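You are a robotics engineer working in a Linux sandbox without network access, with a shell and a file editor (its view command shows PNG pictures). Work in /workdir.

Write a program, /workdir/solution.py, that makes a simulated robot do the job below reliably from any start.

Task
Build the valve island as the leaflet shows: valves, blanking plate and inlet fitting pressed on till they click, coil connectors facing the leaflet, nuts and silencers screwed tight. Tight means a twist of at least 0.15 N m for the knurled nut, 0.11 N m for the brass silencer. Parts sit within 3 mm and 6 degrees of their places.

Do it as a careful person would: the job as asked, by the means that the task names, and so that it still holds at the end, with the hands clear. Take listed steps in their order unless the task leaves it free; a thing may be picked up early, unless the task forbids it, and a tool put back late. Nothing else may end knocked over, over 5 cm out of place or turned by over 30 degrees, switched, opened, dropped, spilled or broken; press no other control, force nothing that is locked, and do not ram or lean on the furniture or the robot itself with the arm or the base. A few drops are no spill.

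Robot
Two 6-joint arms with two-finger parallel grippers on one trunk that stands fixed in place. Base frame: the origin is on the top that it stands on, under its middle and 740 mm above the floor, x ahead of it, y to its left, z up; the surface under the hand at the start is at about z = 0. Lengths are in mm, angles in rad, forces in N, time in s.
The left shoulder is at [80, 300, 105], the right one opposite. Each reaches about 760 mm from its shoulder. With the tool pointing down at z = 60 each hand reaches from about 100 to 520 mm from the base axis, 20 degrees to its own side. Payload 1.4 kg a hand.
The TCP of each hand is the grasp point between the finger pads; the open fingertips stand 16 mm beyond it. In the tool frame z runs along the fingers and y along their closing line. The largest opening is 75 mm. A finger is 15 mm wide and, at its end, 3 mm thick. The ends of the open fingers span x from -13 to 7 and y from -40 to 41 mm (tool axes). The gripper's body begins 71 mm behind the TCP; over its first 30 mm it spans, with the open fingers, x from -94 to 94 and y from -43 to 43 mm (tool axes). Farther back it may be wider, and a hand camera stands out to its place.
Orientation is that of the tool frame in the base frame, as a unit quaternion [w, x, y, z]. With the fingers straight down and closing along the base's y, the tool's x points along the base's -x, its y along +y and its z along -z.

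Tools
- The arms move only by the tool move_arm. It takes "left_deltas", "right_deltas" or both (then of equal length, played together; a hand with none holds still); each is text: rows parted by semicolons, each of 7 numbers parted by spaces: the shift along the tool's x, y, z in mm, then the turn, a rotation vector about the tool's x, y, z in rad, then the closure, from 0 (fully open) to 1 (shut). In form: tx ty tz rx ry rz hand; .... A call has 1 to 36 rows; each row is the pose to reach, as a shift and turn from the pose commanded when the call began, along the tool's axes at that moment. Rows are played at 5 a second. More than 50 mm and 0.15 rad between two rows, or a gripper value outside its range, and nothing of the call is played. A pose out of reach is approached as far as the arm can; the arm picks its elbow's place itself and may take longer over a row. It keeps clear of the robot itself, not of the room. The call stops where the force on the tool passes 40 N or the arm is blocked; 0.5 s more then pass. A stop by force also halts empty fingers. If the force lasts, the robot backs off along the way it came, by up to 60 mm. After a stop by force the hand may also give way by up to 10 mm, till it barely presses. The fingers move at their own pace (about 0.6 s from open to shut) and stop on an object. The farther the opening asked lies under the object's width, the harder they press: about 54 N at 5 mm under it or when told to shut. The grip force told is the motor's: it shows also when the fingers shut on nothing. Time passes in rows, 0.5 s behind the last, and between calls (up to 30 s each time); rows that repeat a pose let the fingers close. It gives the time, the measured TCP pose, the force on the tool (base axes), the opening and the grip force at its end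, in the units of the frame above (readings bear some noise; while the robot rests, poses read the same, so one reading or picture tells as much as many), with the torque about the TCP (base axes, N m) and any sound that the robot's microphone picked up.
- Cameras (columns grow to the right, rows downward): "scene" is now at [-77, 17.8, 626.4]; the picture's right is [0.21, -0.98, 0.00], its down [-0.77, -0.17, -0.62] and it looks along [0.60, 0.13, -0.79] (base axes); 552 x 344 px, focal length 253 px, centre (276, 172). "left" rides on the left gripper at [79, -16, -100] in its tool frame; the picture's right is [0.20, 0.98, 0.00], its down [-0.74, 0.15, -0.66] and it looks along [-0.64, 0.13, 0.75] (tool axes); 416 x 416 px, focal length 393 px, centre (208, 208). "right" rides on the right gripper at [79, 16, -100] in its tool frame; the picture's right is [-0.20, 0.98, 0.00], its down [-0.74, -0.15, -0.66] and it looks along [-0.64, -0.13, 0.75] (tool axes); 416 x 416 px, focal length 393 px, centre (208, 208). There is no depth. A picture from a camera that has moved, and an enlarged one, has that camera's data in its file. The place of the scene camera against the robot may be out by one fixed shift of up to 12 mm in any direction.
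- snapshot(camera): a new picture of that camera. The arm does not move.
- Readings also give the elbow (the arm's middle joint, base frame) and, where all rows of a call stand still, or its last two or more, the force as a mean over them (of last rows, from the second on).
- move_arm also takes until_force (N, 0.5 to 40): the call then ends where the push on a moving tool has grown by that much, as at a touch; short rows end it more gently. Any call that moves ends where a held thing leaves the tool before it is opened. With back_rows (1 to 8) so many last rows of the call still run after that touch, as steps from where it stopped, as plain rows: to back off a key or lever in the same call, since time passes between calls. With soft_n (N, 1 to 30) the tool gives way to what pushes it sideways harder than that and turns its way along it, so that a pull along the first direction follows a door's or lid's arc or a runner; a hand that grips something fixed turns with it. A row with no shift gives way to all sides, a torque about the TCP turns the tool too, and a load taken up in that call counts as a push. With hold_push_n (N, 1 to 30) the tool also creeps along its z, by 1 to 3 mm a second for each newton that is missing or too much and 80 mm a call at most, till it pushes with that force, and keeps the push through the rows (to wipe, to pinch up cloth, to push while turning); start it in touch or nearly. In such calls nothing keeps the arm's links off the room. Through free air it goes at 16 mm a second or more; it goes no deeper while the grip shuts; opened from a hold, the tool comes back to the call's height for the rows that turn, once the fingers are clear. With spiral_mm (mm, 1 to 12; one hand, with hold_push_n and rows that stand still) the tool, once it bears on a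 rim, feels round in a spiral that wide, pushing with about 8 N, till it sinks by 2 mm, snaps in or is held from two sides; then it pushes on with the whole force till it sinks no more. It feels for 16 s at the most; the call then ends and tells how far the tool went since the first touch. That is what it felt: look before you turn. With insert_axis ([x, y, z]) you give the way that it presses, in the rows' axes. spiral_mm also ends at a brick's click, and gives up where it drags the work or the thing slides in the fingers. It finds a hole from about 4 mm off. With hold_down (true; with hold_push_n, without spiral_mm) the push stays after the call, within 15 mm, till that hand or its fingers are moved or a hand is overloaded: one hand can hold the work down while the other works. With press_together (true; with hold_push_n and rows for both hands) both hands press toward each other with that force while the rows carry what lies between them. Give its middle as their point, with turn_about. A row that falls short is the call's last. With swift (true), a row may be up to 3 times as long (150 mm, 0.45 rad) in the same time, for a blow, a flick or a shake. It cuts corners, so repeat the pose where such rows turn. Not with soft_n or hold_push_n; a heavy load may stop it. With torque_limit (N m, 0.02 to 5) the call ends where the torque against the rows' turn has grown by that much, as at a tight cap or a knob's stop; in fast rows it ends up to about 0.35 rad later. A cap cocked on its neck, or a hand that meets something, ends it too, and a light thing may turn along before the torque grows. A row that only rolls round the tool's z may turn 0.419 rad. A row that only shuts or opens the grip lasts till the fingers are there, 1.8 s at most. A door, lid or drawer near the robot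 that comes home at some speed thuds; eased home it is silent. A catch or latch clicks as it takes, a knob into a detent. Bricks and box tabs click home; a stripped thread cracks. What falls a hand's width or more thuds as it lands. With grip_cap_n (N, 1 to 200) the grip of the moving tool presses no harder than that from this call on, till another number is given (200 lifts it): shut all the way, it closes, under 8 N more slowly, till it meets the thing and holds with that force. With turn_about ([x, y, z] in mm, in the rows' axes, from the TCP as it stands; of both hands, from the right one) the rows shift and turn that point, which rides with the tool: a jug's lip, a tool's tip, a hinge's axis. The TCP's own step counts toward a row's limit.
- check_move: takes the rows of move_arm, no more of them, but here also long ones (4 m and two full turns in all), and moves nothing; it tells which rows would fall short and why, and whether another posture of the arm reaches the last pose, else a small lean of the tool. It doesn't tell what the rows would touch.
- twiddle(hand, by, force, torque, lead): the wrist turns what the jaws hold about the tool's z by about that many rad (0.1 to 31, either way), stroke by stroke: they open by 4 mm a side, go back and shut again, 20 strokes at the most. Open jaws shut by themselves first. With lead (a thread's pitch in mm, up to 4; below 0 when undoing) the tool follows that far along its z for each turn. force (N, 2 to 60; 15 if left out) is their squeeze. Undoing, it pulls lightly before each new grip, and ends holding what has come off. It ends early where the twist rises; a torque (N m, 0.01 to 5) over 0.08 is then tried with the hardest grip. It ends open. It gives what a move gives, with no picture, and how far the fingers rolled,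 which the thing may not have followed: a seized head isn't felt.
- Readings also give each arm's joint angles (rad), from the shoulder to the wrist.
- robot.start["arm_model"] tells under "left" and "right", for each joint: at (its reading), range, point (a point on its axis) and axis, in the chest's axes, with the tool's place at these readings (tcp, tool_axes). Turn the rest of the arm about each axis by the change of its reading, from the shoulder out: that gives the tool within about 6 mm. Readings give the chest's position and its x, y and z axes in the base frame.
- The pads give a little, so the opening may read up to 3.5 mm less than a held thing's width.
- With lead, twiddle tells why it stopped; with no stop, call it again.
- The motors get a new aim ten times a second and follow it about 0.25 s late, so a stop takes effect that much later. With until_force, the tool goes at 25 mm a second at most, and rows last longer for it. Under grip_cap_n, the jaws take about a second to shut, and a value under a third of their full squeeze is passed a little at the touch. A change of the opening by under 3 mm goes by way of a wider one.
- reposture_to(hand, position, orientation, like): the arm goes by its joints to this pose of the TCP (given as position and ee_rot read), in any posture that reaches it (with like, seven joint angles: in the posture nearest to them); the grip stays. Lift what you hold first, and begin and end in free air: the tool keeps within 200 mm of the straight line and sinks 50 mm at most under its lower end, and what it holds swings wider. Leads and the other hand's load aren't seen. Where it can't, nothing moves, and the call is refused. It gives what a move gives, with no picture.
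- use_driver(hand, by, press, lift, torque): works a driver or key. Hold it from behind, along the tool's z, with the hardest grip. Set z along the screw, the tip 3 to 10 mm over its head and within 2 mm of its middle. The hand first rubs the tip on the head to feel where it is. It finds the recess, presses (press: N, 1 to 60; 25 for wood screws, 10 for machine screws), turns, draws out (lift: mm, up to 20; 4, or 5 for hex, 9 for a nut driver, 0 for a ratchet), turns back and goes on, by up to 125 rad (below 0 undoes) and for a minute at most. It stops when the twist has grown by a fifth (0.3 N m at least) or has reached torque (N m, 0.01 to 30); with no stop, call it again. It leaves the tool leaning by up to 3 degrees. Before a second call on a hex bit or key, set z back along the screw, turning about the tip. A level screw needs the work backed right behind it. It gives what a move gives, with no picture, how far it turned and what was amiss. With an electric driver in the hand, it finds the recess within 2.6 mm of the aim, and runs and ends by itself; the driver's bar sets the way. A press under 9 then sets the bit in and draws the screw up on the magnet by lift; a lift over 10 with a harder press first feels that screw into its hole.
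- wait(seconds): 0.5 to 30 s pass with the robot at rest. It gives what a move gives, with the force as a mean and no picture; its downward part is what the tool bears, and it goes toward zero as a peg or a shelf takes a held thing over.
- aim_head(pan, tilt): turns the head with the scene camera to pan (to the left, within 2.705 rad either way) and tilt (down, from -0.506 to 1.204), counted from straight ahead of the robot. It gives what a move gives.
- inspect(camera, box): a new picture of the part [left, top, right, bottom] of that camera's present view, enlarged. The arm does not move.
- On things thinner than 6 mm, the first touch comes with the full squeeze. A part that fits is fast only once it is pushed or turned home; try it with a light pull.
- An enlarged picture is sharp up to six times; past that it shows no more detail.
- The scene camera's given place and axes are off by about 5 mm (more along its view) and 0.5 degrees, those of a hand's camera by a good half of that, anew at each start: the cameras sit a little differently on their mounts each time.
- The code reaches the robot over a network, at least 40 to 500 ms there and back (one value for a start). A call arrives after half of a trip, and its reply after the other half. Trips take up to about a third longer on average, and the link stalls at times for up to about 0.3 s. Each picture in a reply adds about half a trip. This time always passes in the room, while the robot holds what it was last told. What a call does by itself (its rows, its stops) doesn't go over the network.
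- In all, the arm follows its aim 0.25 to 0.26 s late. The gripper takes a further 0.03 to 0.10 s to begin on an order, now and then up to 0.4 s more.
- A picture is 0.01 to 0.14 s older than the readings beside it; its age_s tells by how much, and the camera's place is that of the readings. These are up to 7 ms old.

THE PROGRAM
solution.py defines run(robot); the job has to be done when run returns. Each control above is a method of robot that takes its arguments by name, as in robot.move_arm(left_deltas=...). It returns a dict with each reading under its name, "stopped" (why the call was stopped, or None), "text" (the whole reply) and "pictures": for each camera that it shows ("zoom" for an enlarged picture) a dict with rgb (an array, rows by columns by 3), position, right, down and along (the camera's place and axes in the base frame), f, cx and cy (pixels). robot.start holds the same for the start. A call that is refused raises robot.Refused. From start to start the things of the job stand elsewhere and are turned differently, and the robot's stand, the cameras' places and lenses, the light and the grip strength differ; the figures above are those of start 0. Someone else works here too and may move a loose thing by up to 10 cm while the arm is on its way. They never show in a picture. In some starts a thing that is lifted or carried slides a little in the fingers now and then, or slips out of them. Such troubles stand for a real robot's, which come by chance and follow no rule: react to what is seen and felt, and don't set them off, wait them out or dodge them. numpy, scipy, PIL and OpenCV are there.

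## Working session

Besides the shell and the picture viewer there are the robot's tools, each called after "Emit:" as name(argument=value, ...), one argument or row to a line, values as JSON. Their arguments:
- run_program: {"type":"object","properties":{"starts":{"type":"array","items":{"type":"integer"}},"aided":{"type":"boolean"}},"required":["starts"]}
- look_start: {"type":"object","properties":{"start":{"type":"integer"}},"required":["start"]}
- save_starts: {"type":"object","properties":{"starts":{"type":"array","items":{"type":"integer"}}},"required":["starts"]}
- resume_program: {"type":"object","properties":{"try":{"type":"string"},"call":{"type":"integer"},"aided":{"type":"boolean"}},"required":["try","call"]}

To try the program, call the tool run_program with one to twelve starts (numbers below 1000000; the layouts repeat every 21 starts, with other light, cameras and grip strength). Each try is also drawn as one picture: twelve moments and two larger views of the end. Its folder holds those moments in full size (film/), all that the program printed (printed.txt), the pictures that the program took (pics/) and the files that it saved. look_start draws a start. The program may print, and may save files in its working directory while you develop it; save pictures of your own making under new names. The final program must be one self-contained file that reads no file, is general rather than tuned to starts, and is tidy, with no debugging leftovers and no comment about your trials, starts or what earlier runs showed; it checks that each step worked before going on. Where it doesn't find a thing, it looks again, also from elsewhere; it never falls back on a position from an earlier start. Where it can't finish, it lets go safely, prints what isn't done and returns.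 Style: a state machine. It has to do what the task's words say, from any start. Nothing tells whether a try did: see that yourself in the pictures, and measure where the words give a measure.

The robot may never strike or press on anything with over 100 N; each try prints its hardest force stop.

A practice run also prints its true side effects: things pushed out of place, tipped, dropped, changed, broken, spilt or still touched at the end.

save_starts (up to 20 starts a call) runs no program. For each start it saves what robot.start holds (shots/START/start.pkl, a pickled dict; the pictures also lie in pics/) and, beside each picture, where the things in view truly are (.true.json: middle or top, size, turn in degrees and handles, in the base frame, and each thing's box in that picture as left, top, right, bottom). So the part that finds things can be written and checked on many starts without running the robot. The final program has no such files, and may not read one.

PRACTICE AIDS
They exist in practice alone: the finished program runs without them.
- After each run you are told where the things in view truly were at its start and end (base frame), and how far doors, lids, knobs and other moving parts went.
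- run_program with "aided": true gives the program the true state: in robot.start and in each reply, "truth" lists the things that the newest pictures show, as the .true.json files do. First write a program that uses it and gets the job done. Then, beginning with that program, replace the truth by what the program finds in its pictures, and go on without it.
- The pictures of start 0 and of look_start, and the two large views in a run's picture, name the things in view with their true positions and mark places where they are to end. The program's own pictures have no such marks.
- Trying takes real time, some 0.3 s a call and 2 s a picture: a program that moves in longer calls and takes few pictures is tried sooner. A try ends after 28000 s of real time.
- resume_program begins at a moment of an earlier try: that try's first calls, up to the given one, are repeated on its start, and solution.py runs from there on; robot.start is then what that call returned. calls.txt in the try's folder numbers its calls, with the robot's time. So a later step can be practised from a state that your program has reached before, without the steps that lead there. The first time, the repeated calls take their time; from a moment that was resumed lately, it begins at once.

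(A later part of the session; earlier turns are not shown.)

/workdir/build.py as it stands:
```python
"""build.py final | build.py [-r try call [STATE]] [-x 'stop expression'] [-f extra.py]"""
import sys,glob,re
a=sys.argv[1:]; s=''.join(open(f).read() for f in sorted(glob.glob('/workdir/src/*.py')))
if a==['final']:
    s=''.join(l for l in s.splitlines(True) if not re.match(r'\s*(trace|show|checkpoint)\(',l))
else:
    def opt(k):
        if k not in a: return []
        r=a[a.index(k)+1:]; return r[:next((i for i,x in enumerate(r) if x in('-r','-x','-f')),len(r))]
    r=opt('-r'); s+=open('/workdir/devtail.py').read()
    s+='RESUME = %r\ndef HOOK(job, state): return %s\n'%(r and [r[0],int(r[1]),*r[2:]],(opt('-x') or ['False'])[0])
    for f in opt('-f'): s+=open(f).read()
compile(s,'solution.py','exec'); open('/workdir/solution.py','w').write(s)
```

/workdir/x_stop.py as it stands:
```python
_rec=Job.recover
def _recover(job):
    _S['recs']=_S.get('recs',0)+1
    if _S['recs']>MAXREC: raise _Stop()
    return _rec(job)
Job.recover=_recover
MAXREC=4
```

```bash
cd /workdir && sed -n 401,502p src/k_job.py; cat src/g_parts.py
```

```text
        """Looks at a part on the island: is it there, and does it have to be pressed, screwed or put right?"""
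        world, worker, arm, slot = self.world, self.worker, self.arm, self.slot
        top = apply(world.M @ slot.seat, slot.shape.high * UP)
        if norm(apply(arm.tool, TIP) - top) > 40:
            worker.face(top, 170)
            worker.sight(15)
        fit = worker.measure_seated(slot, 0 if slot.fast else slot.rests_at)
        miss = offset(fit.T, worker.local @ slot.seat)
        slot.standing = miss[2]
        if fit.support < 0.45 and not any(s.under is slot and s.filled for s in world.slots):
            slot.filled = slot.fast = slot.snapped = False
            raise Trouble(f"the {slot} is not in its place")
        if not slot.fast:
            return State.SCREW if slot.thread else State.PRESS
        slot.done = True
        return State.CHOOSE

    def press(self):
        """Presses on top of a part that may not have clicked. One that sits in its place and stays silent is home."""
        world, worker, arm, slot = self.world, self.worker, self.arm, self.slot
        tool, contact, opening = plan_press(world, arm, slot, worker.local @ slot.seat)
        standing, had_snapped, slot.snapped = np.clip(slot.standing, 0, slot.meets_at), slot.snapped, False
        worker.set_opening(opening)
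        worker.approach(tool, standing + 8)
        arm.settle(shift(z=standing + 3) @ tool, contact, 0.8, 1.5, 1.5 * DEG)
        arm.dip(5, contact)
        worker.bear_down(slot, contact)
        trace("pressed", apply(arm.tool, contact) - apply(tool, contact), slot.fast)
        worker.rise(55 if slot.kind in VALVE_COLOURS else 20)
        world.heed_clicks(arm, slot)
        if not slot.snapped and standing < 2.5:
            world.suspect(slot.or_else)
            slot.fast, slot.snapped, slot.or_else = had_snapped, True, []
        return State.VERIFY

    def screw(self):
        """Turns the part stroke by stroke till it gets stiff, and holds in a fresh grip against the twist asked for."""
        world, worker, arm, slot = self.world, self.worker, self.arm, self.slot
        thread, opening = slot.thread, HOLDS[slot.kind][0][2] + 13
        standing = float(np.clip(slot.standing, 0, thread.length))
        centre = apply(worker.local @ slot.seat, (thread.grip_height + standing) * UP)
        stack = [s for s in world.slots if s.seat[0, 3] == slot.seat[0, 3]]
        tools = plan_strokes(arm, centre, standing, opening, world.obstacles(arm, *stack))
        advance = thread.pitch * (len(tools) - 1) * 7.5 / 360
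        trace("strokes", len(tools) * 7.5 - 7.5, math.acos(-tools[0][2, 2]) / DEG)
        worker.set_opening(opening)
        worker.approach(tools[0], 26)
        worker.move(arm.above(tools[0], (20, 15, 10, 5, 1)))
        sunk, stiff = 0.0, False
        for _ in range(int((thread.length + 5) / advance) + 4):
            arm.settle(shift(z=-sunk) @ tools[0], PAD, 2.5, 2.0, 4 * DEG)
            sink = 0.0 if stiff else min(advance, standing - sunk)
            twist = worker.stroke(shift(z=-sunk) @ tools[:5 if stiff else None], sink,
                                  8 if standing - sunk - sink < 1 else 30)
            trace("stroke", twist, arm.width, d6(offset(arm.tool @ shift(*PAD), shift(z=-sunk - sink) @ tools[-1] @ shift(*PAD))))
            if abs(arm.width + 13 - opening) > 4:
                raise Trouble(f"the fingers did not close on the {slot}")
            slot.fast = stiff and twist >= thread.tight
            if slot.fast:
                arm.grip([opening])
                worker.rise(32)
                return State.VERIFY
            sunk, stiff = sunk + sink, twist > STIFF
            worker.swing_back(shift(z=-sunk) @ tools, opening)
        raise Trouble(f"the {slot} does not get tight")

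    # Trouble, and the end

    def recover(self):
        """Takes the hand up and away from whatever went wrong. A load gets one more try, and is then put back."""
        world, worker, arm, move = self.world, self.worker, self.arm, self.move
        arm.anchor()
        if not world.slots:
            return State.FIND_MANIFOLD if world.M is None else State.READ_LEAFLET
        if arm.load and arm.width > EMPTY:
            move.troubles += 1
            if move.troubles == 2:
                world.failed_poses.append(move.target @ move.grip)
                move.target, move.final = move.source, False
            worker.rise(20)
            return State.INSERT if move.final else State.SET_DOWN
        if arm.load:
            T, arm.load = arm.tool @ arm.load.T, None
            self.part.T = shift(z=-lowest([(self.part.shape, T)])) @ T
            world.loose.append(self.part)
        if arm.opening == 0 and arm.width > 2:
            arm.grip([arm.width + 10])
        if height(arm, arm.q) < 110:
            worker.rise(min(120 - height(arm, arm.q), 60))
        return State.CHOOSE if arm.calibrated else State.CALIBRATE

    def finish(self):
        try:
            self.park(self.arm)
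        except (Trouble, self.robot.Refused) as trouble:
            print("The arm could not be parked:", trouble)
        undone = [str(s) for s in self.world.slots if not s.done] if self.world.slots else ["all of it"]
        print("Not done: " + ", ".join(undone) if undone else "The valve island is built.")


def run(robot):
    Job(robot).run()


# ----------------------------------------------------------------------------------------------------------
# Finding the loose parts
# ----------------------------------------------------------------------------------------------------------

# Each material's tones against the table's: in full light, in shade, and their spread. Chrome mirrors any.
MATERIALS = {
    "table": ((0.12, 0, 0), (-0.6, 0.02, 0), (0.12, 0.05, 0.03)),
    "white": ((0.45, -0.33, -0.03), (0.9, -0.35, -0.03), (0.18, 0.06, 0.03)),
    "steel": ((0.1, -0.37, -0.035), (-0.25, -0.1, -0.01), (0.28, 0.06, 0.03)),
    "grey": ((-0.3, -0.35, -0.05), (-0.8, -0.15, -0.03), (0.15, 0.06, 0.03)),
    "black": ((-0.8, -0.3, -0.04), (-1.5, 0.05, 0), (0.22, 0.13, 0.045)),
    "blue": ((-0.25, -1.25, -0.07), (-1.05, -0.7, -0.11), (0.25, 0.15, 0.06)),
    "azure": ((0.2, -1.15, 0), (-0.7, -1.0, -0.09), (0.2, 0.15, 0.06)),
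    "green": ((-0.4, -0.58, 0.48), (-1.15, -0.2, 0.33), (0.25, 0.13, 0.1)),
    "red": ((-0.45, 0.7, -0.47), (-1.2, 0.9, -0.4), (0.25, 0.18, 0.07)),
    "orange": ((-0.1, 0.6, -0.24), (-0.9, 0.65, -0.17), (0.2, 0.15, 0.05)),
    "yellow": ((-0.15, 0.75, 0.32), (-0.85, 1.1, 0.38), (0.25, 0.2, 0.08)),
    "bronze": ((0.15, 0.28, 0.08), (-0.8, 0.4, 0.09), (0.2, 0.07, 0.03)),
    "brass": ((-0.2, 0.5, 0.15), (-0.9, 0.9, 0.24), (0.3, 0.18, 0.06)),
}
COLOURLESS = ("white", "steel", "grey", "black")
DOUBTFUL, CERTAIN = 0.1, 0.22


def table_colour(picture, M):
    """The table's colour to this camera, taken from beside the manifold."""
    pixels = plane_pixels(picture, M, np.arange(-220, 221, 6), np.r_[-130:-70:4, 65:100:4]).reshape(-1, 2)
    colours = sample(picture.rgb, pixels[None, picture.shows(pixels)])[0] + 1.0
    colours = colours[colours[:, 0] > 0.6 * np.percentile(colours[:, 0], 80)]
    return np.median(colours, 0).astype(np.float32)


def fill(canvas, pixels, value):
    cv2.fillConvexPoly(canvas, cv2.convexHull((pixels.clip(-2e4, 2e4) * 16).astype(np.int32)), value, shift=4)


def window(image, corner, shape):
    return cv2.warpAffine(image, np.c_[np.eye(2), -corner], tuple(shape[::-1]), flags=cv2.INTER_NEAREST)


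def disc(radius):
    return cv2.getStructuringElement(cv2.MORPH_ELLIPSE, (2 * int(radius) + 1,) * 2)


class Evidence:
    """For each material, a map of how much each pixel speaks for it (up to 1) or against it (down to -1)."""

    def __init__(self, picture, table, centre, known):
        self.full, self.known = picture, known
        self.picture = picture = picture.reduced(min(1.0, 0.8 / picture.scale(centre)))
        self.scale = picture.scale(centre)
        ratio = picture.rgb / table
        tones = np.log(ratio + 0.05) @ TONES
        bare = (np.abs(tones[..., 1:]) < [0.12, 0.06]).all(-1, keepdims=True) * ratio[..., 1:2] ** 2 + np.float32(1e-5)
        around = (2 * int(45 * self.scale) + 1,) * 2
        ratio = ratio * cv2.blur(bare, around)[..., None] / cv2.blur((ratio - 1) * (bare - 1e-5) + bare, around)
        tones = np.log((ratio + 0.12) / 1.12) @ TONES
        likely = {}
        for name, (light, shade, spread) in MATERIALS.items():
            x, way = ((tones - light) / spread).astype(np.float32), np.float32(np.subtract(shade, light) / spread)
            x -= np.clip(x @ way / (way @ way), 0, 1)[..., None] * way
            likely[name] = (1 + np.sum(x * x, -1) / 5) ** -3
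        likely["steel"] = np.maximum(likely["steel"], 0.8 * likely["white"])
        best = np.max(list(likely.values()), 0) + 0.02
        table = likely.pop("table") / best
        self.for_, self.table = {name: p / best for name, p in likely.items()}, table
        self.for_["chrome"] = np.maximum(self.for_["steel"], 0.3 * (1 - table))
        self.covered = np.zeros(table.shape, bool)
        for shape, T, margin in known:
            self.explain(shape, T, margin)
        wide = cv2.morphologyEx(np.uint8((table < 0.5) & ~self.covered), cv2.MORPH_OPEN, disc(32 * self.scale))
        self.strike(cv2.dilate(wide, disc(3 * self.scale)) > 0, COLOURLESS)

    def strike(self, mask, names):
        self.covered |= mask
        self.maps = {}
        for name in names:
            self.for_[name][mask] = 0

    def explain(self, shape, T, margin):
        """Takes away what a known thing accounts for."""
        for colour in {s.colour for s in shape.solids}:
            mask = np.zeros(self.table.shape, np.uint8)
            for solid in shape.solids:
                corners = apply(T, solid.corners)
                if solid.colour == colour and ((corners - self.picture.eye) @ self.picture.camera[:3, 2]).max() > 30:
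                    fill(mask, self.picture.project(corners), 1)
            if mask.any():
                names = self.for_ if colour == "any" else (*COLOURLESS, colour or "black")
                self.strike(cv2.dilate(mask, disc(margin * self.scale + 0.5)) > 0, names)

    def __getitem__(self, name):
        if name not in self.maps:
            strange = (1 - np.maximum(self.for_[name], self.table)) * ~self.covered
            self.maps[name] = self.for_[name] - (name != "chrome") * (self.table + 0.3 * strange)
        return self.maps[name]

    def paint(self, shape, T):
        """The shape's materials, a small canvas with their numbers from 1 on, and its corner in the picture."""
        eye, k = apply(inv(T), self.picture.eye), shape.stack_axis
        patches = [(s.corners, s.colour) for s in sorted(shape.solids, key=lambda s: -abs(eye[k] - s.centre[k]))]
        patches = [(self.picture.project(apply(T, ring)), name) for ring, name in patches + shape.seen_marks(eye)]
        pixels, names = np.vstack([p for p, _ in patches]), sorted({name for _, name in patches})
        corner = np.floor(pixels.min(0))
        canvas = np.zeros((pixels.max(0) - corner + 2).clip(1, 400).astype(int)[::-1], np.uint8)
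        for patch, name in patches:
            fill(canvas, patch - corner - 0.4 * unit(patch - patch.mean(0)), names.index(name) + 1)
        return names, canvas, corner

    def match(self, shape, T, span=0.0):
        """Slides a shape over the table by up to span mm. Gives its best score in mm2, its area and its pose there."""
        (names, canvas, corner), n = self.paint(shape, T), int(span * self.scale)
        scores = sum(cv2.matchTemplate(window(self[name], corner - n, np.add(canvas.shape, 2 * n)),
                                       np.float32(canvas == i + 1), cv2.TM_CCORR) for i, name in enumerate(names))
        middle = apply(T, shape.centre)
        moved = self.picture.on_level(self.picture.project(middle) + cv2.minMaxLoc(scores)[3] - n, middle[2]) - middle
        return scores.max() / self.scale ** 2, np.count_nonzero(canvas) / self.scale ** 2, shift(*moved) @ T

    def stands_out(self, shape, T):
        """From 0 to 1, how far the shape is ringed by bare table."""
        (_, canvas, corner), n = self.paint(shape, T), int(5 * self.scale) + 2
        inside = np.pad(np.uint8(canvas > 0), n)
        ring = cv2.dilate(inside, disc(n)) > cv2.dilate(inside, disc(n / 2))
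        return float(window(self.table, corner - n, ring.shape)[ring].mean()) if ring.any() else 0.0

    def denies(self, shape, T):
        """Whether the picture shows bare table where the shape should be."""
        _, canvas, corner = self.paint(shape, T)
        return canvas.any() and window(self.table, corner, canvas.shape)[canvas > 0].mean() > 0.75

    def seeds(self, kind):
        """The places over the table where there is a patch of this part's colour."""
        shape = SHAPES[kind]
        blurred = cv2.GaussianBlur(self[MAIN_COLOUR[kind]].clip(0), (0, 0), 0.25 * shape.radius * self.scale)
        peaks = (blurred > 0.3) & (blurred >= cv2.dilate(blurred, disc(0.7 * shape.radius * self.scale)))
        return self.picture.on_level(np.argwhere(peaks)[:, ::-1], min(0.7 * shape.high[2], 22))


class Part:
    """A loose part as it was last seen: the area in mm2 that spoke for it, and how well it fitted, from 0 to 1."""

    def __init__(self, kind, T, score, quality):
        self.kind, self.shape, self.T, self.score, self.quality = kind, SHAPES[kind], T, score, quality
        self.checked = self.spaced = False

    @property
    def middle(self):
        return apply(self.T, self.shape.centre)

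    @property
    def merit(self):
        return self.score * self.quality

    def overlaps(self, other):
        return norm(self.middle - other.middle) < 14 or gap([(self.shape, self.T)], [(other.shape, other.T)], 0) < -3


def guess_poses(evidence, kind, seed):
    """The few ways to lie near the seed that suit the picture's colours best."""
    shape, guesses = SHAPES[kind], []
    for rest in rest_poses(kind):
        yaws = [0] if kind in ROUND and abs(rest[2, 2]) > 0.9 else np.arange(12) * 30 * DEG
        guesses += [evidence.match(shape, pose(rz(yaw), seed * [1, 1, 0]) @ rest, 8 + 0.5 * shape.radius) for yaw in yaws]
    guesses.sort(key=lambda g: -g[0])
    poses = []
    for score, area, T in [g for g in guesses if upright(g[2])][:3] + [g for g in guesses if not upright(g[2])][:8]:
        if score > 0.12 * area and score > (0.5 if upright(T) else 0.75) * guesses[0][0]:
            for step in (0,) if kind in ROUND and abs(T[2, 2]) > 0.9 else (10, 4):
                turned = [about(rz(a * DEG), apply(T, shape.centre)) @ T for a in {-step, 0, step}]
                T = max((evidence.match(shape, U, 5) for U in turned), key=lambda g: g[0])[2]
            if all(norm(offset(T, other)[3:]) > 15 * DEG for other in poses):
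                poses.append(T)
    return poses


def upright(T):
    return T[2, 2] > 0.95


def rate(evidence, kind, fit, odds):
    score, area, _ = evidence.match(SHAPES[kind], fit.T)
    score *= fit.support * odds * (1 if upright(fit.T) else 0.75)
    ring = min(1.0, evidence.stands_out(SHAPES[kind], fit.T) / 0.6)
    return Part(kind, fit.T, score, score / max(area, 1) * ring ** (1.5 if MAIN_COLOUR[kind] in COLOURLESS else 0.5))


def find_parts(evidence, kinds, centre, radius, expected):
    """The parts of these kinds that lie on the table and reach to within a radius of the centre.

    A part is more likely to lie as it is expected to than in any other way.
    """
    guesses, found = [(p.kind, evidence.match(p.shape, p.T, 14)[2], 1.2) for p in expected], []
    for kind in kinds:
        for seed in evidence.seeds(kind):
            if norm((seed - centre)[:2]) < radius + SHAPES[kind].radius:
                guesses += [(kind, T, 1) for T in guess_poses(evidence, kind, seed)]
    candidates = [(kind, fit_edges(SHAPES[kind], T, [evidence.full], [3, 3, 0.5, 0.004, 0.004, 0.08], evidence.known,
                                   reach=3, rounds=4), odds) for kind, T, odds in guesses]
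    while True:
        parts = [rate(evidence, *candidate) for candidate in candidates]
        parts = [p for p in parts if p.quality > DOUBTFUL and not any(p.overlaps(other) for other in found)]
        if not parts:
            return found
        found.append(max(parts, key=lambda p: p.score))
        evidence.explain(found[-1].shape, found[-1].T, 2)
```

```bash
cd /workdir && cp -r src bak/src_038 && sed -i 's/^MAXREC=.*/MAXREC=9/' x_stop.py && python3 build.py -x '_S["t"]>2900' -f x_stop.py && cat devtail.py && df -h /workdir | tail -1 && du -sh runs
```

```text
# ---------------- development only ----------------
import os, pickle, time, traceback, sys
_LOG = []; _S = {'n': 0, 'pic': 0, 't': 0, 'rec': []}
def _fmt(a):
    if isinstance(a, (float, np.floating)): return '%.2f' % a
    if isinstance(a, np.ndarray): return '[' + ' '.join('%.1f' % v for v in a.ravel()) + ']'
    if isinstance(a, (list, tuple)): return '(' + ' '.join(map(_fmt, a)) + ')'
    return str(a)
def trace(*a):
    if not _LOG: _LOG.append(open('log.txt', 'w'))
    print(*map(_fmt, a), file=_LOG[0], flush=True)
def d6(d): return np.r_[d[:3], d[3:] / DEG]
def show(name, pic, items, covers=()):
    im = (pic.rgb[..., ::-1] * 1.2).clip(0, 255).astype('u1').copy()
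    for shape, T in items:
        for u in pic.project(apply(T, edge_points(shape, T, pic, covers)[0])):
            cv2.circle(im, (int(u[0] * 16), int(u[1] * 16)), 10, (0, 255, 0), -1, cv2.LINE_AA, 4)
    t = '%d %s' % (_S['n'], name)
    cv2.putText(im, t, (3, 14), 0, .45, (0, 0, 0), 3); cv2.putText(im, t, (3, 14), 0, .45, (0, 255, 255), 1)
    cv2.imwrite('o%04d_%s.jpg' % (_S['n'], name), im)
    _dump({'name': name, 'png': cv2.imencode('.png', pic.rgb)[1], 'f': pic.f, 'middle': pic.middle, 'camera': pic.camera,
           'poses': [T for _, T in items], 'kinds': [next((k for k in SHAPES if SHAPES[k] is s), None) for s, _ in items],
           'tool': _S['job'].arm.tool, 'width': _S['job'].arm.width, 'truth': _S.get('truth')}, 'r%04d_%s.pkl' % (_S['n'], name))
def _named():
    g = globals(); d = {k: v for k, v in g.items() if isinstance(v, (Shape, type)) and getattr(v, '__module__', __name__) == Shape.__module__ or k in ('Thread', 'State')}
    d.update({'S_' + k: v for k, v in SHAPES.items()}); d['robot'] = _S.get('robot'); return d
def _dump(o, fn):
    ids = {id(v): k for k, v in _named().items() if v is not None}
    with open(fn, 'wb') as f:
        class P(pickle.Pickler):
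            def persistent_id(s, x): return ids.get(id(x))
        P(f).dump(o)
def _load(fn):
    d = _named()
    class U(pickle.Unpickler):
        def persistent_load(s, k): return d[k]
    return U(open(fn, 'rb')).load()
class _Stop(BaseException): pass
class _Spy:
    def __init__(s, robot): s._r = robot; s.start = robot.start; s.Refused = robot.Refused
    def __getattr__(s, k):
        f = getattr(s._r, k)
        def g(**kw):
            _S['n'] += 1
            try: r = f(**kw)
            except s.Refused as e: trace('   #%d' % _S['n'], k, 'REFUSED', str(e)[:200]); raise
            if r.get('truth'): _S['truth'] = r['truth']
            _S['t'] = r.get('time_s', _S['t'])
            if k not in ('snapshot', 'inspect'):
                h = kw.get('hand') or ('right' if 'right_deltas' in kw else 'left')
                x = ' | '.join(l for l in r['text'].split('\n') if not l.startswith(('right_', 'left_', 'chest', 'head', 'time_s', 'stops so far')) and 'joints allow' not in l)
                trace('   #%d' % _S['n'], k, kw.get(h + '_deltas', '').count(';') + 1, 't', r.get('time_s'), 'F', r.get(h + '_ft_force'), 'M', r.get(h + '_moment'), 'w', r.get(h + '_gripper_width'), r.get(h + '_grasp_force'), r.get(h + '_position'))
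                if x.strip(): trace('  !%d' % _S['n'], x[:300])
            return r
        return g
def checkpoint(job, state):
    _S['job'] = job; job.head.whole._tones = None
    trace('==', _S['n'], 't%d' % _S['t'], state.name, job.slot or '')
    _dump((job, state.name), 'c%04d.pkl' % _S['n'])
    if HOOK(job, state): raise _Stop()
def run(robot):
    robot = _S['robot'] = _Spy(robot)
    try:
        if RESUME:
            d = '/workdir/runs/%s/' % RESUME[0]
            robot.start = pickle.load(open(d + 'start.pkl', 'rb')); _S['n'] = RESUME[1]
            job, name = _load(d + 'c%04d.pkl' % RESUME[1]); state = State[RESUME[2] if len(RESUME) > 2 else name]
        else:
            job, state = Job(robot), State.FIND_MANIFOLD
        pickle.dump(robot.start, open('start.pkl', 'wb')); _S['job'] = job
        job.run(state)
    except _Stop: trace('stopped by hook')
    except Exception: trace(traceback.format_exc()); print(traceback.format_exc()[-300:])
/dev/vda        252G  5.0G   77G   7% /
3.4G	runs
```

Emit:
run_program(
  starts=[0,3,4,8,9,10,13,17],
  aided=true,
)

```text
start 0: the program ran to its end; ended at 2223 s after 1313 calls; force stops 0; side effects: none; picture: runs/039_start0/film.png
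truly, at the start (base frame, mm): solenoid coil middle [423.0, -174.0, 14.0], turned -135.0 degrees; solenoid coil middle [172.0, -4.0, 14.0], turned 114.0 degrees; solenoid coil middle [249.0, 15.0, 14.0], turned -122.0 degrees; solenoid coil middle [272.0, 268.0, 14.0], turned -67.0 degrees; blue valve middle [457.0, 496.0, 33.0], turned 158.0 degrees; knurled nut middle [232.0, 322.0, 8.0], turned 46.0 degrees; red valve middle [610.0, 320.0, 33.0], turned -50.0 degrees; knurled nut middle [309.0, 208.0, 8.0], turned 35.0 degrees; green valve middle [540.0, 251.0, 33.0], turned -62.0 degrees; knurled nut middle [515.0, 138.0, 8.0], turned -131.0 degrees; yellow valve middle [763.0, 345.0, 33.0], turned -39.0 degrees; knurled nut middle [474.0, -92.0, 8.0], turned 6.0 degrees; brass silencer middle [598.0, 156.0, 22.0], turned -117.0 degrees; brass silencer middle [231.0, 128.0, 22.0], turned 132.0 degrees; blue inlet fitting middle [419.0, 104.0, 20.0], turned 62.0 degrees; blanking plate middle [710.0, 627.0, 8.0], turned -162.0 degrees
truly, at the end (base frame, mm): solenoid coil middle [386.0, 153.0, 82.0], turned -136.0 degrees; solenoid coil middle [484.0, 250.0, 82.0], turned -138.0 degrees; solenoid coil middle [418.0, 185.0, 82.0], turned -137.0 degrees; solenoid coil middle [516.0, 282.0, 82.0], turned -137.0 degrees; blue valve middle [499.0, 301.0, 73.0], turned -136.0 degrees; knurled nut middle [512.0, 287.0, 104.0], turned 142.0 degrees; red valve middle [466.0, 268.0, 73.0], turned -136.0 degrees; knurled nut middle [479.0, 254.0, 104.0], turned 90.0 degrees; green valve middle [401.0, 203.0, 73.0], turned -136.0 degrees; knurled nut middle [414.0, 189.0, 104.0], turned -173.0 degrees; yellow valve middle [369.0, 171.0, 73.0], turned -136.0 degrees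; knurled nut middle [382.0, 157.0, 104.0], turned 44.0 degrees; brass silencer middle [534.0, 336.0, 53.0], turned 157.0 degrees; blue inlet fitting middle [334.0, 136.0, 46.0], turned 91.0 degrees; blanking plate middle [433.0, 235.0, 48.0], turned -135.0 degrees
The valve island is built.

start 3: the program ran to its end; ended at 1125 s after 957 calls; force stops 0; side effects: vi silencer0 is still touched; picture: runs/039_start3/film.png
truly, at the start (base frame, mm): solenoid coil middle [288.0, -203.0, 14.0], turned -138.0 degrees; solenoid coil middle [376.0, -417.0, 14.0], turned -169.0 degrees; solenoid coil middle [639.0, -331.0, 14.0], turned -78.0 degrees; blue valve middle [438.0, -123.0, 33.0], turned 55.0 degrees; red valve middle [305.0, 4.0, 33.0], turned 126.0 degrees; knurled nut middle [617.0, -195.0, 8.0], turned 168.0 degrees; green valve middle [256.0, 99.0, 33.0], turned 81.0 degrees; knurled nut middle [366.0, -306.0, 8.0], turned -54.0 degrees; yellow valve middle [263.0, -302.0, 33.0], turned 44.0 degrees; knurled nut middle [399.0, -346.0, 8.0], turned 133.0 degrees; brass silencer middle [619.0, -234.0, 22.0], turned -147.0 degrees; brass silencer middle [582.0, -278.0, 22.0], turned -29.0 degrees; blue inlet fitting middle [498.0, -161.0, 20.0], turned -157.0 degrees; blanking plate middle [153.0, -23.0, 8.0], turned 179.0 degrees; leaflet middle [666.0, 6.0, 133.0], turned -50.0 degrees
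truly, at the end (base frame, mm): solenoid coil middle [288.0, -203.0, 14.0], turned -138.0 degrees; solenoid coil middle [639.0, -331.0, 14.0], turned -78.0 degrees; solenoid coil middle [551.0, -442.0, 14.0], turned 14.0 degrees; blue valve middle [438.0, -123.0, 33.0], turned 55.0 degrees; red valve middle [305.0, 4.0, 33.0], turned 126.0 degrees; knurled nut middle [617.0, -195.0, 8.0], turned 168.0 degrees; yellow valve middle [263.0, -302.0, 33.0], turned 44.0 degrees; brass silencer middle [322.0, -92.0, 67.0], turned -175.0 degrees; brass silencer middle [301.0, -103.0, 56.0], turned -96.0 degrees; blue inlet fitting middle [498.0, -161.0, 20.0], turned -157.0 degrees; leaflet middle [666.0, 6.0, 133.0], turned -50.0 degrees

start 4: the program ran to its end; ended at 2449 s after 1525 calls; force stops 0; side effects: none; picture: runs/039_start4/film.png
truly, at the start (base frame, mm): solenoid coil middle [529.0, -198.0, 14.0], turned 4.0 degrees; solenoid coil middle [598.0, -396.0, 14.0], turned -82.0 degrees; solenoid coil middle [668.0, -344.0, 14.0], turned 86.0 degrees; solenoid coil middle [492.0, -386.0, 14.0], turned -127.0 degrees; blue valve middle [389.0, -86.0, 33.0], turned 30.0 degrees; knurled nut middle [592.0, -182.0, 8.0], turned -18.0 degrees; red valve middle [114.0, 66.0, 33.0], turned -110.0 degrees; knurled nut middle [675.0, -197.0, 8.0], turned 112.0 degrees; green valve middle [254.0, 38.0, 33.0], turned -88.0 degrees; yellow valve middle [185.0, -246.0, 33.0], turned 168.0 degrees; knurled nut middle [463.0, -156.0, 8.0], turned 38.0 degrees; brass silencer middle [501.0, -129.0, 22.0], turned 9.0 degrees; brass silencer middle [436.0, -322.0, 22.0], turned 83.0 degrees; blue inlet fitting middle [418.0, 40.0, 20.0],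 turned 163.0 degrees; blanking plate middle [168.0, -18.0, 8.0], turned 175.0 degrees; leaflet middle [581.0, 64.0, 133.0], turned -47.0 degrees
truly, at the end (base frame, mm): solenoid coil middle [416.0, -183.0, 82.0], turned -46.0 degrees; solenoid coil middle [448.0, -214.0, 83.0], turned -43.0 degrees; solenoid coil middle [318.0, -86.0, 82.0], turned -46.0 degrees; solenoid coil middle [351.0, -118.0, 82.0], turned -46.0 degrees; blue valve middle [301.0, -103.0, 73.0], turned -46.0 degrees; knurled nut middle [347.0, -122.0, 104.0], turned 81.0 degrees; red valve middle [333.0, -135.0, 73.0], turned -46.0 degrees; knurled nut middle [412.0, -187.0, 104.0], turned 147.0 degrees; green valve middle [398.0, -200.0, 73.0], turned -46.0 degrees; knurled nut middle [444.0, -217.0, 112.0], turned 99.0 degrees; yellow valve middle [430.0, -232.0, 74.0], turned -45.0 degrees; knurled nut middle [314.0, -89.0, 104.0], turned 89.0 degrees; brass silencer middle [499.0, -301.0, 53.0], turned -120.0 degrees; brass silencer middle [265.0, -67.0, 53.0], turned -52.0 degrees; blue inlet fitting middle [465.0, -267.0, 46.0], turned 120.0 degrees; blanking plate middle [366.0, -168.0, 48.0], turned -45.0 degrees
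Not done: nut on the coil on the yellow valve

start 8: the program ran to its end; ended at 2312 s after 1521 calls; force stops 0; side effects: none; picture: runs/039_start8/film.png
truly, at the start (base frame, mm): solenoid coil middle [88.0, 78.0, 14.0], turned -72.0 degrees; solenoid coil middle [209.0, 64.0, 14.0], turned -139.0 degrees; solenoid coil middle [188.0, 233.0, 14.0], turned -135.0 degrees; solenoid coil middle [291.0, -4.0, 14.0], turned -78.0 degrees; blue valve middle [747.0, 341.0, 33.0], turned -89.0 degrees; knurled nut middle [319.0, 210.0, 8.0], turned 126.0 degrees; red valve middle [324.0, 333.0, 33.0], turned 9.0 degrees; knurled nut middle [380.0, -105.0, 8.0], turned -70.0 degrees; green valve middle [518.0, 497.0, 33.0], turned 61.0 degrees; knurled nut middle [231.0, -125.0, 8.0], turned 68.0 degrees; yellow valve middle [816.0, 378.0, 33.0], turned 35.0 degrees; knurled nut middle [417.0, 84.0, 8.0], turned 23.0 degrees; brass silencer middle [561.0, 393.0, 22.0], turned -52.0 degrees; brass silencer middle [496.0, 432.0, 22.0], turned 146.0 degrees; blue inlet fitting middle [619.0, 346.0, 20.0], turned -142.0 degrees; blanking plate middle [629.0, 554.0, 8.0], turned -178.0 degrees
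truly, at the end (base frame, mm): solenoid coil middle [418.0, 185.0, 82.0], turned -136.0 degrees; solenoid coil middle [516.0, 282.0, 82.0], turned -138.0 degrees; solenoid coil middle [484.0, 249.0, 82.0], turned -139.0 degrees; solenoid coil middle [386.0, 153.0, 82.0], turned -137.0 degrees; blue valve middle [499.0, 301.0, 73.0], turned -136.0 degrees; knurled nut middle [512.0, 287.0, 104.0], turned -150.0 degrees; red valve middle [466.0, 268.0, 73.0], turned -136.0 degrees; knurled nut middle [383.0, 158.0, 104.0], turned -18.0 degrees; green valve middle [401.0, 203.0, 73.0], turned -136.0 degrees; knurled nut middle [415.0, 190.0, 104.0], turned -174.0 degrees; yellow valve middle [369.0, 171.0, 73.0], turned -135.0 degrees; knurled nut middle [479.0, 254.0, 104.0], turned 12.0 degrees; brass silencer middle [534.0, 336.0, 53.0], turned 83.0 degrees; blue inlet fitting middle [334.0, 136.0, 46.0], turned 99.0 degrees; blanking plate middle [433.0, 235.0, 48.0], turned -135.0 degrees
The valve island is built.

start 9: the program ran to its end; ended at 2590 s after 1996 calls; force stops 0; side effects: none; picture: runs/039_start9/film.png
truly, at the start (base frame, mm): solenoid coil middle [507.0, -288.0, 14.0], turned 174.0 degrees; solenoid coil middle [291.0, -321.0, 14.0], turned 86.0 degrees; solenoid coil middle [393.0, -375.0, 14.0], turned -85.0 degrees; blue valve middle [45.0, -81.0, 33.0], turned -39.0 degrees; red valve middle [320.0, -119.0, 33.0], turned -136.0 degrees; knurled nut middle [674.0, -212.0, 8.0], turned 144.0 degrees; green valve middle [211.0, -291.0, 33.0], turned -153.0 degrees; knurled nut middle [410.0, -170.0, 8.0], turned 129.0 degrees; yellow valve middle [-46.0, 107.0, 33.0], turned 176.0 degrees; knurled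 nut middle [567.0, -470.0, 8.0], turned -68.0 degrees; brass silencer middle [386.0, -17.0, 22.0], turned -32.0 degrees; brass silencer middle [149.0, -94.0, 22.0], turned -2.0 degrees; blue inlet fitting middle [272.0, 30.0, 20.0], turned -138.0 degrees; blanking plate middle [290.0, 183.0, 8.0], turned 138.0 degrees; leaflet middle [563.0, 23.0, 133.0], turned -48.0 degrees
truly, at the end (base frame, mm): red valve middle [298.0, -170.0, 73.0], turned -46.0 degrees; green valve middle [363.0, -235.0, 73.0], turned -45.0 degrees; knurled nut middle [279.0, -125.0, 104.0], turned 152.0 degrees; yellow valve middle [395.0, -268.0, 73.0], turned -45.0 degrees; brass silencer middle [230.0, -103.0, 53.0], turned 59.0 degrees; blanking plate middle [330.0, -203.0, 48.0], turned -45.0 degrees
Not done: nut on the coil on the yellow valve

start 10: the program ran to its end; ended at 2144 s after 1201 calls; force stops 1, the hardest at 40 N; side effects: none; picture: runs/039_start10/film.png
truly, at the start (base frame, mm): solenoid coil middle [499.0, -47.0, 14.0], turned -137.0 degrees; solenoid coil middle [319.0, -268.0, 14.0], turned -26.0 degrees; solenoid coil middle [508.0, -176.0, 14.0], turned 148.0 degrees; solenoid coil middle [608.0, -389.0, 14.0], turned 42.0 degrees; blue valve middle [206.0, -141.0, 33.0], turned 144.0 degrees; knurled nut middle [457.0, -333.0, 8.0], turned -139.0 degrees; red valve middle [306.0, 220.0, 33.0], turned -33.0 degrees; green valve middle [291.0, 7.0, 33.0], turned -153.0 degrees; yellow valve middle [116.0, 12.0, 33.0], turned -111.0 degrees; knurled nut middle [569.0, -416.0, 8.0], turned -168.0 degrees; brass silencer middle [358.0, 103.0, 22.0], turned 99.0 degrees; brass silencer middle [597.0, -161.0, 22.0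], turned 87.0 degrees; blue inlet fitting middle [249.0, -218.0, 20.0], turned 5.0 degrees; blanking plate middle [86.0, 120.0, 8.0], turned -17.0 degrees; leaflet middle [566.0, 113.0, 133.0], turned -45.0 degrees
truly, at the end (base frame, mm): solenoid coil middle [416.0, -182.0, 82.0], turned -47.0 degrees; solenoid coil middle [319.0, -86.0, 82.0], turned -47.0 degrees; solenoid coil middle [351.0, -118.0, 82.0], turned -46.0 degrees; solenoid coil middle [448.0, -215.0, 82.0], turned -45.0 degrees; blue valve middle [301.0, -103.0, 73.0], turned -46.0 degrees; knurled nut middle [314.0, -89.0, 104.0], turned -102.0 degrees; red valve middle [333.0, -135.0, 73.0], turned -46.0 degrees; knurled nut middle [347.0, -122.0, 104.0], turned 143.0 degrees; green valve middle [398.0, -200.0, 73.0], turned -46.0 degrees; knurled nut middle [444.0, -219.0, 104.0], turned -68.0 degrees; yellow valve middle [430.0, -232.0, 73.0], turned -46.0 degrees; knurled nut middle [412.0, -187.0, 104.0], turned -87.0 degrees; brass silencer middle [265.0, -67.0, 53.0], turned -100.0 degrees; brass silencer middle [499.0, -301.0, 53.0], turned 133.0 degrees; blue inlet fitting middle [465.0, -267.0, 46.0], turned -10.0 degrees; blanking plate middle [366.0, -168.0, 48.0], turned -45.0 degrees
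The valve island is built.

start 13: the program ran to its end; ended at 2257 s after 1340 calls; force stops 0; side effects: none; picture: runs/039_start13/film.png
truly, at the start (base frame, mm): solenoid coil middle [498.0, -264.0, 14.0], turned -61.0 degrees; solenoid coil middle [397.0, -351.0, 14.0], turned -119.0 degrees; solenoid coil middle [597.0, -327.0, 14.0], turned -74.0 degrees; solenoid coil middle [689.0, -364.0, 14.0], turned 125.0 degrees; blue valve middle [23.0, 116.0, 33.0], turned 179.0 degrees; knurled nut middle [261.0, 59.0, 8.0], turned -132.0 degrees; red valve middle [237.0, -343.0, 33.0], turned 112.0 degrees; green valve middle [333.0, -115.0, 33.0], turned -124.0 degrees; yellow valve middle [229.0, 135.0, 33.0], turned -105.0 degrees; knurled nut middle [222.0, -252.0, 8.0], turned 104.0 degrees; brass silencer middle [310.0, 98.0, 22.0], turned 18.0 degrees; brass silencer middle [425.0, -66.0, 22.0], turned -41.0 degrees; blue inlet fitting middle [278.0, -226.0, 20.0], turned -179.0 degrees; blanking plate middle [105.0, -13.0, 8.0], turned 116.0 degrees; leaflet middle [562.0, 44.0, 133.0], turned -42.0 degrees
truly, at the end (base frame, mm): solenoid coil middle [316.0, -154.0, 82.0], turned -46.0 degrees; solenoid coil middle [283.0, -121.0, 82.0], turned -48.0 degrees; solenoid coil middle [380.0, -218.0, 82.0], turned -45.0 degrees; solenoid coil middle [413.0, -250.0, 82.0], turned -45.0 degrees; blue valve middle [265.0, -138.0, 73.0], turned -46.0 degrees; knurled nut middle [376.0, -222.0, 104.0], turned -58.0 degrees; red valve middle [298.0, -170.0, 73.0], turned -46.0 degrees; knurled nut middle [409.0, -255.0, 104.0], turned 129.0 degrees; green valve middle [363.0, -235.0, 73.0], turned -46.0 degrees; knurled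 nut middle [311.0, -157.0, 104.0], turned -66.0 degrees; yellow valve middle [395.0, -268.0, 73.0], turned -45.0 degrees; knurled nut middle [279.0, -125.0, 104.0], turned 111.0 degrees; brass silencer middle [463.0, -336.0, 53.0], turned -73.0 degrees; brass silencer middle [230.0, -103.0, 53.0], turned -13.0 degrees; blue inlet fitting middle [430.0, -303.0, 46.0], turned 8.0 degrees; blanking plate middle [330.0, -203.0, 48.0], turned -45.0 degrees
The valve island is built.

start 17: the program ran to its end; ended at 328 s after 173 calls; force stops 0; side effects: none; picture: runs/039_start17/film.png
truly, at the start (base frame, mm): solenoid coil middle [423.0, -448.0, 14.0], turned -149.0 degrees; solenoid coil middle [602.0, -197.0, 14.0], turned 144.0 degrees; solenoid coil middle [351.0, -288.0, 14.0], turned 83.0 degrees; solenoid coil middle [530.0, -450.0, 14.0], turned 117.0 degrees; blue valve middle [308.0, 5.0, 33.0], turned -147.0 degrees; knurled nut middle [452.0, -106.0, 8.0], turned -129.0 degrees; red valve middle [235.0, 170.0, 33.0], turned 119.0 degrees; knurled nut middle [688.0, -260.0, 8.0], turned 53.0 degrees; green valve middle [302.0, -205.0, 33.0], turned 34.0 degrees; knurled nut middle [279.0, -372.0, 8.0], turned -16.0 degrees; yellow valve middle [126.0, 77.0, 33.0], turned 34.0 degrees; knurled nut middle [450.0, -363.0, 8.0], turned 17.0 degrees; brass silencer middle [80.0, -42.0, 22.0], turned 19.0 degrees; brass silencer middle [569.0, -252.0, 22.0], turned 151.0 degrees; blue inlet fitting middle [261.0, -236.0, 20.0], turned -12.0 degrees; blanking plate middle [11.0, 108.0, 8.0], turned 64.0 degrees
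truly, at the end (base frame, mm): solenoid coil middle [423.0, -448.0, 14.0], turned -149.0 degrees; solenoid coil middle [602.0, -197.0, 14.0], turned 144.0 degrees; solenoid coil middle [530.0, -450.0, 14.0], turned 117.0 degrees; blue valve middle [308.0, 5.0, 33.0], turned -147.0 degrees; knurled nut middle [452.0, -106.0, 8.0], turned -129.0 degrees; yellow valve middle [126.0, 77.0, 33.0], turned 34.0 degrees; knurled nut middle [450.0, -363.0, 8.0], turned 17.0 degrees; brass silencer middle [80.0, -42.0, 22.0], turned 19.0 degrees; brass silencer middle [194.0, 4.0, 53.0], turned -74.0 degrees; leaflet middle [500.0, 141.0, 133.0], turned -44.0 degrees
```

```bash
cd /workdir && cat tr lg raw && bash tr 039
```

```text
#!/bin/bash
# tr RUN : troubles with the state they came in
for d in /workdir/runs/$1*; do echo "--- $(basename $d) $(grep '^==' $d/log.txt | tail -n1)"; awk '/^== /{s=$2" "$4} /^TROUBLE|Error/{sub("TROUBLE ",""); sub("the commanded pose.*",""); if($0==l){printf " +%s", s} else {printf "%s  %s: %s", (l?"\n":""), s, substr($0,1,130)}; l=$0} END{if(l)print ""}' $d/log.txt; done
#!/bin/bash
# lg RUN [from call] [lines]
d=$(ls -d /workdir/runs/*$1|tail -1); awk -v n=${2:-0} '/^== /{on=($2>=n)} on' $d/log.txt | grep -v "^   #\|^  ![0-9]* stops so far.*N$" | head -${3:-200} | cut -c1-170
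#!/bin/bash
# raw RUN from to : raw log lines between calls
d=$(ls -d /workdir/runs/*$1|tail -1); awk -v a=$2 -v b=$3 '/^   #/{n=substr($1,2)+0} n>=a && n<=b' $d/log.txt | grep -v "check_move\|every row is in reach" | sed 's/move_arm //; s/\(\.[0-9]\)0/\1/g; s/^ *//' | cut -c1-${4:-130}
--- 039_start0 == 1311 t2217 FINISH nut on the coil on the yellow valve
  139 PUSH: a pose is out of reach +150 PUSH
  734 INSERT: the coil has slipped out
  742 FETCH: the coil is not where it was
--- 039_start10 == 1199 t2135 FINISH nut on the coil on the yellow valve
  436 INSERT: the right arm was stopped: stopped in row 4 (right hand): the force on the tool passed its limit at 40 N (the readings are from af
  1099 FETCH: the nut is not where it was
--- 039_start13 == 1338 t2249 FINISH nut on the coil on the yellow valve
  928 SCREW: the nut on the coil on the red valve does not get tight +1022 SCREW
--- 039_start17 == 173 t327 RECOVER silencer
  136 CHOOSE: the silencer can't be got at +141 CHOOSE +145 CHOOSE +149 CHOOSE +153 CHOOSE +157 CHOOSE +161 CHOOSE +165 CHOOSE +169 CHOOSE +173 CHOOSE
--- 039_start3 == 957 t1125 RECOVER silencer
  118 VERIFY: the silencer is not in its place
  141 INSERT: the silencer is not held as it should be +243 INSERT +330 INSERT +445 INSERT +512 INSERT +581 INSERT +677 INSERT +713 INSERT
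  784 INSERT: the silencer does not go in
--- 039_start4 == 1523 t2443 FINISH nut on the coil on the yellow valve
  725 FETCH: the nut is not where it was
  1089 VERIFY: the nut on the coil on the yellow valve is not in its place
  1227 SEARCH: no nut is to be found
--- 039_start8 == 1519 t2306 FINISH nut on the coil on the yellow valve
  75 PUSH: a pose is out of reach
  319 SET_DOWN: the plate has slipped out
  667 FETCH: the coil is not where it was
  1162 INSERT: the nut on the coil on the green valve does not go in +1226 INSERT
--- 039_start9 == 1994 t2583 FINISH nut on the coil on the yellow valve
  379 SET_DOWN: the blue has slipped out +404 SET_DOWN
  968 VERIFY: the nut on the coil on the red valve is not in its place
  1002 INSERT: the island is not where it should be +1086 INSERT
  1513 SET_DOWN: the nut has slipped out
  1521 SEARCH: no nut is to be found +1638 SEARCH +1757 SEARCH +1876 SEARCH
```

```bash
cd /workdir && bash lg 039_start3 70 45; ls runs/039_start3/o01[01]*
```

```text
== 71 t106 CHOOSE silencer
== 71 t106 EXAMINE silencer
  !72 every row is in reach
examine silencer ((0.78 [0.5 2.1 -0.1 -0.0 -0.1 -2.4]))
== 75 t114 CHOOSE silencer
== 75 t114 FETCH silencer
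fetch right silencer tilt -20.10 width 16 34 7.50 True
  !77 every row is in reach
locate 0.82 [-1.7 0.0 1.7 -0.0 -0.1 -26.2]
locate 0.88 [-0.4 -1.6 -0.7 0.1 0.2 -0.0]
at grip [0.3 -0.8 1.2 -0.0 0.4 -0.1]
load 0.76 [-1.3 -0.4 0.2 -0.2 -1.6 0.4] 15.20
== 99 t141 INSERT silencer
  !100 every row is in reach
sight 0.98 251 [2.2 -4.1 -0.5 -0.6 -0.2 -0.1]
load 0.82 [0.0 0.0 0.0 0.0 -0.0 -0.0] 15.20
island 0.97 254 [-1.5 3.1 -1.1 0.3 0.1 0.0]
settled True [0.3 0.2 1.3 -0.1 0.5 0.2]
load 0.81 [-0.0 -0.0 0.0 0.0 -0.0 0.1] 15.20
island 0.96 261 [-1.2 2.2 -0.8 0.3 0.1 -0.1]
settled True [-0.0 -0.3 -0.2 -0.0 0.1 -0.0]
dipped 4.20 [0.1 -0.1 4.8 0.2 0.1 0.0]
== 113 t157 SEAT silencer
first stroke 180.00 4.96
== 118 t166 VERIFY silencer
island 0.60 609 [0.9 -2.6 0.0 -0.2 0.1 -1.0]
seated 0.33 [-0.2 -0.1 6.1 2.3 -6.6 28.9]
TROUBLE the silencer is not in its place
== 120 t166 RECOVER silencer
== 122 t170 CHOOSE silencer
== 122 t170 EXAMINE silencer
  !123 every row is in reach
examine silencer ((0.68 [-0.1 3.5 -0.0 -0.0 -0.0 -0.4]))
== 125 t174 CHOOSE silencer
== 125 t174 FETCH silencer
fetch right silencer tilt -30.00 width 16 34 6.89 True
  !126 every row is in reach
locate 0.84 [-0.2 -1.2 2.9 0.0 0.0 33.6]
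locate 0.86 [-0.5 -0.3 -0.4 -0.1 0.1 -0.1]
at grip [-0.7 -0.0 0.7 -0.4 0.2 -0.1]
load 0.64 [0.1 -0.3 -0.7 -9.7 0.5 -17.0] 16.80
== 141 t192 INSERT silencer
  !142 every row is in reach
sight 0.82 132 [0.8 -2.8 1.1 -0.5 -0.7 -0.7]
load 0.67 [0.3 0.2 -0.4 -0.2 0.5 0.7] 16.80
runs/039_start3/o0103_sight.jpg
runs/039_start3/o0104_load.jpg
runs/039_start3/o0105_island.jpg
runs/039_start3/o0109_load.jpg
runs/039_start3/o0110_island.jpg
runs/039_start3/o0119_island.jpg
```

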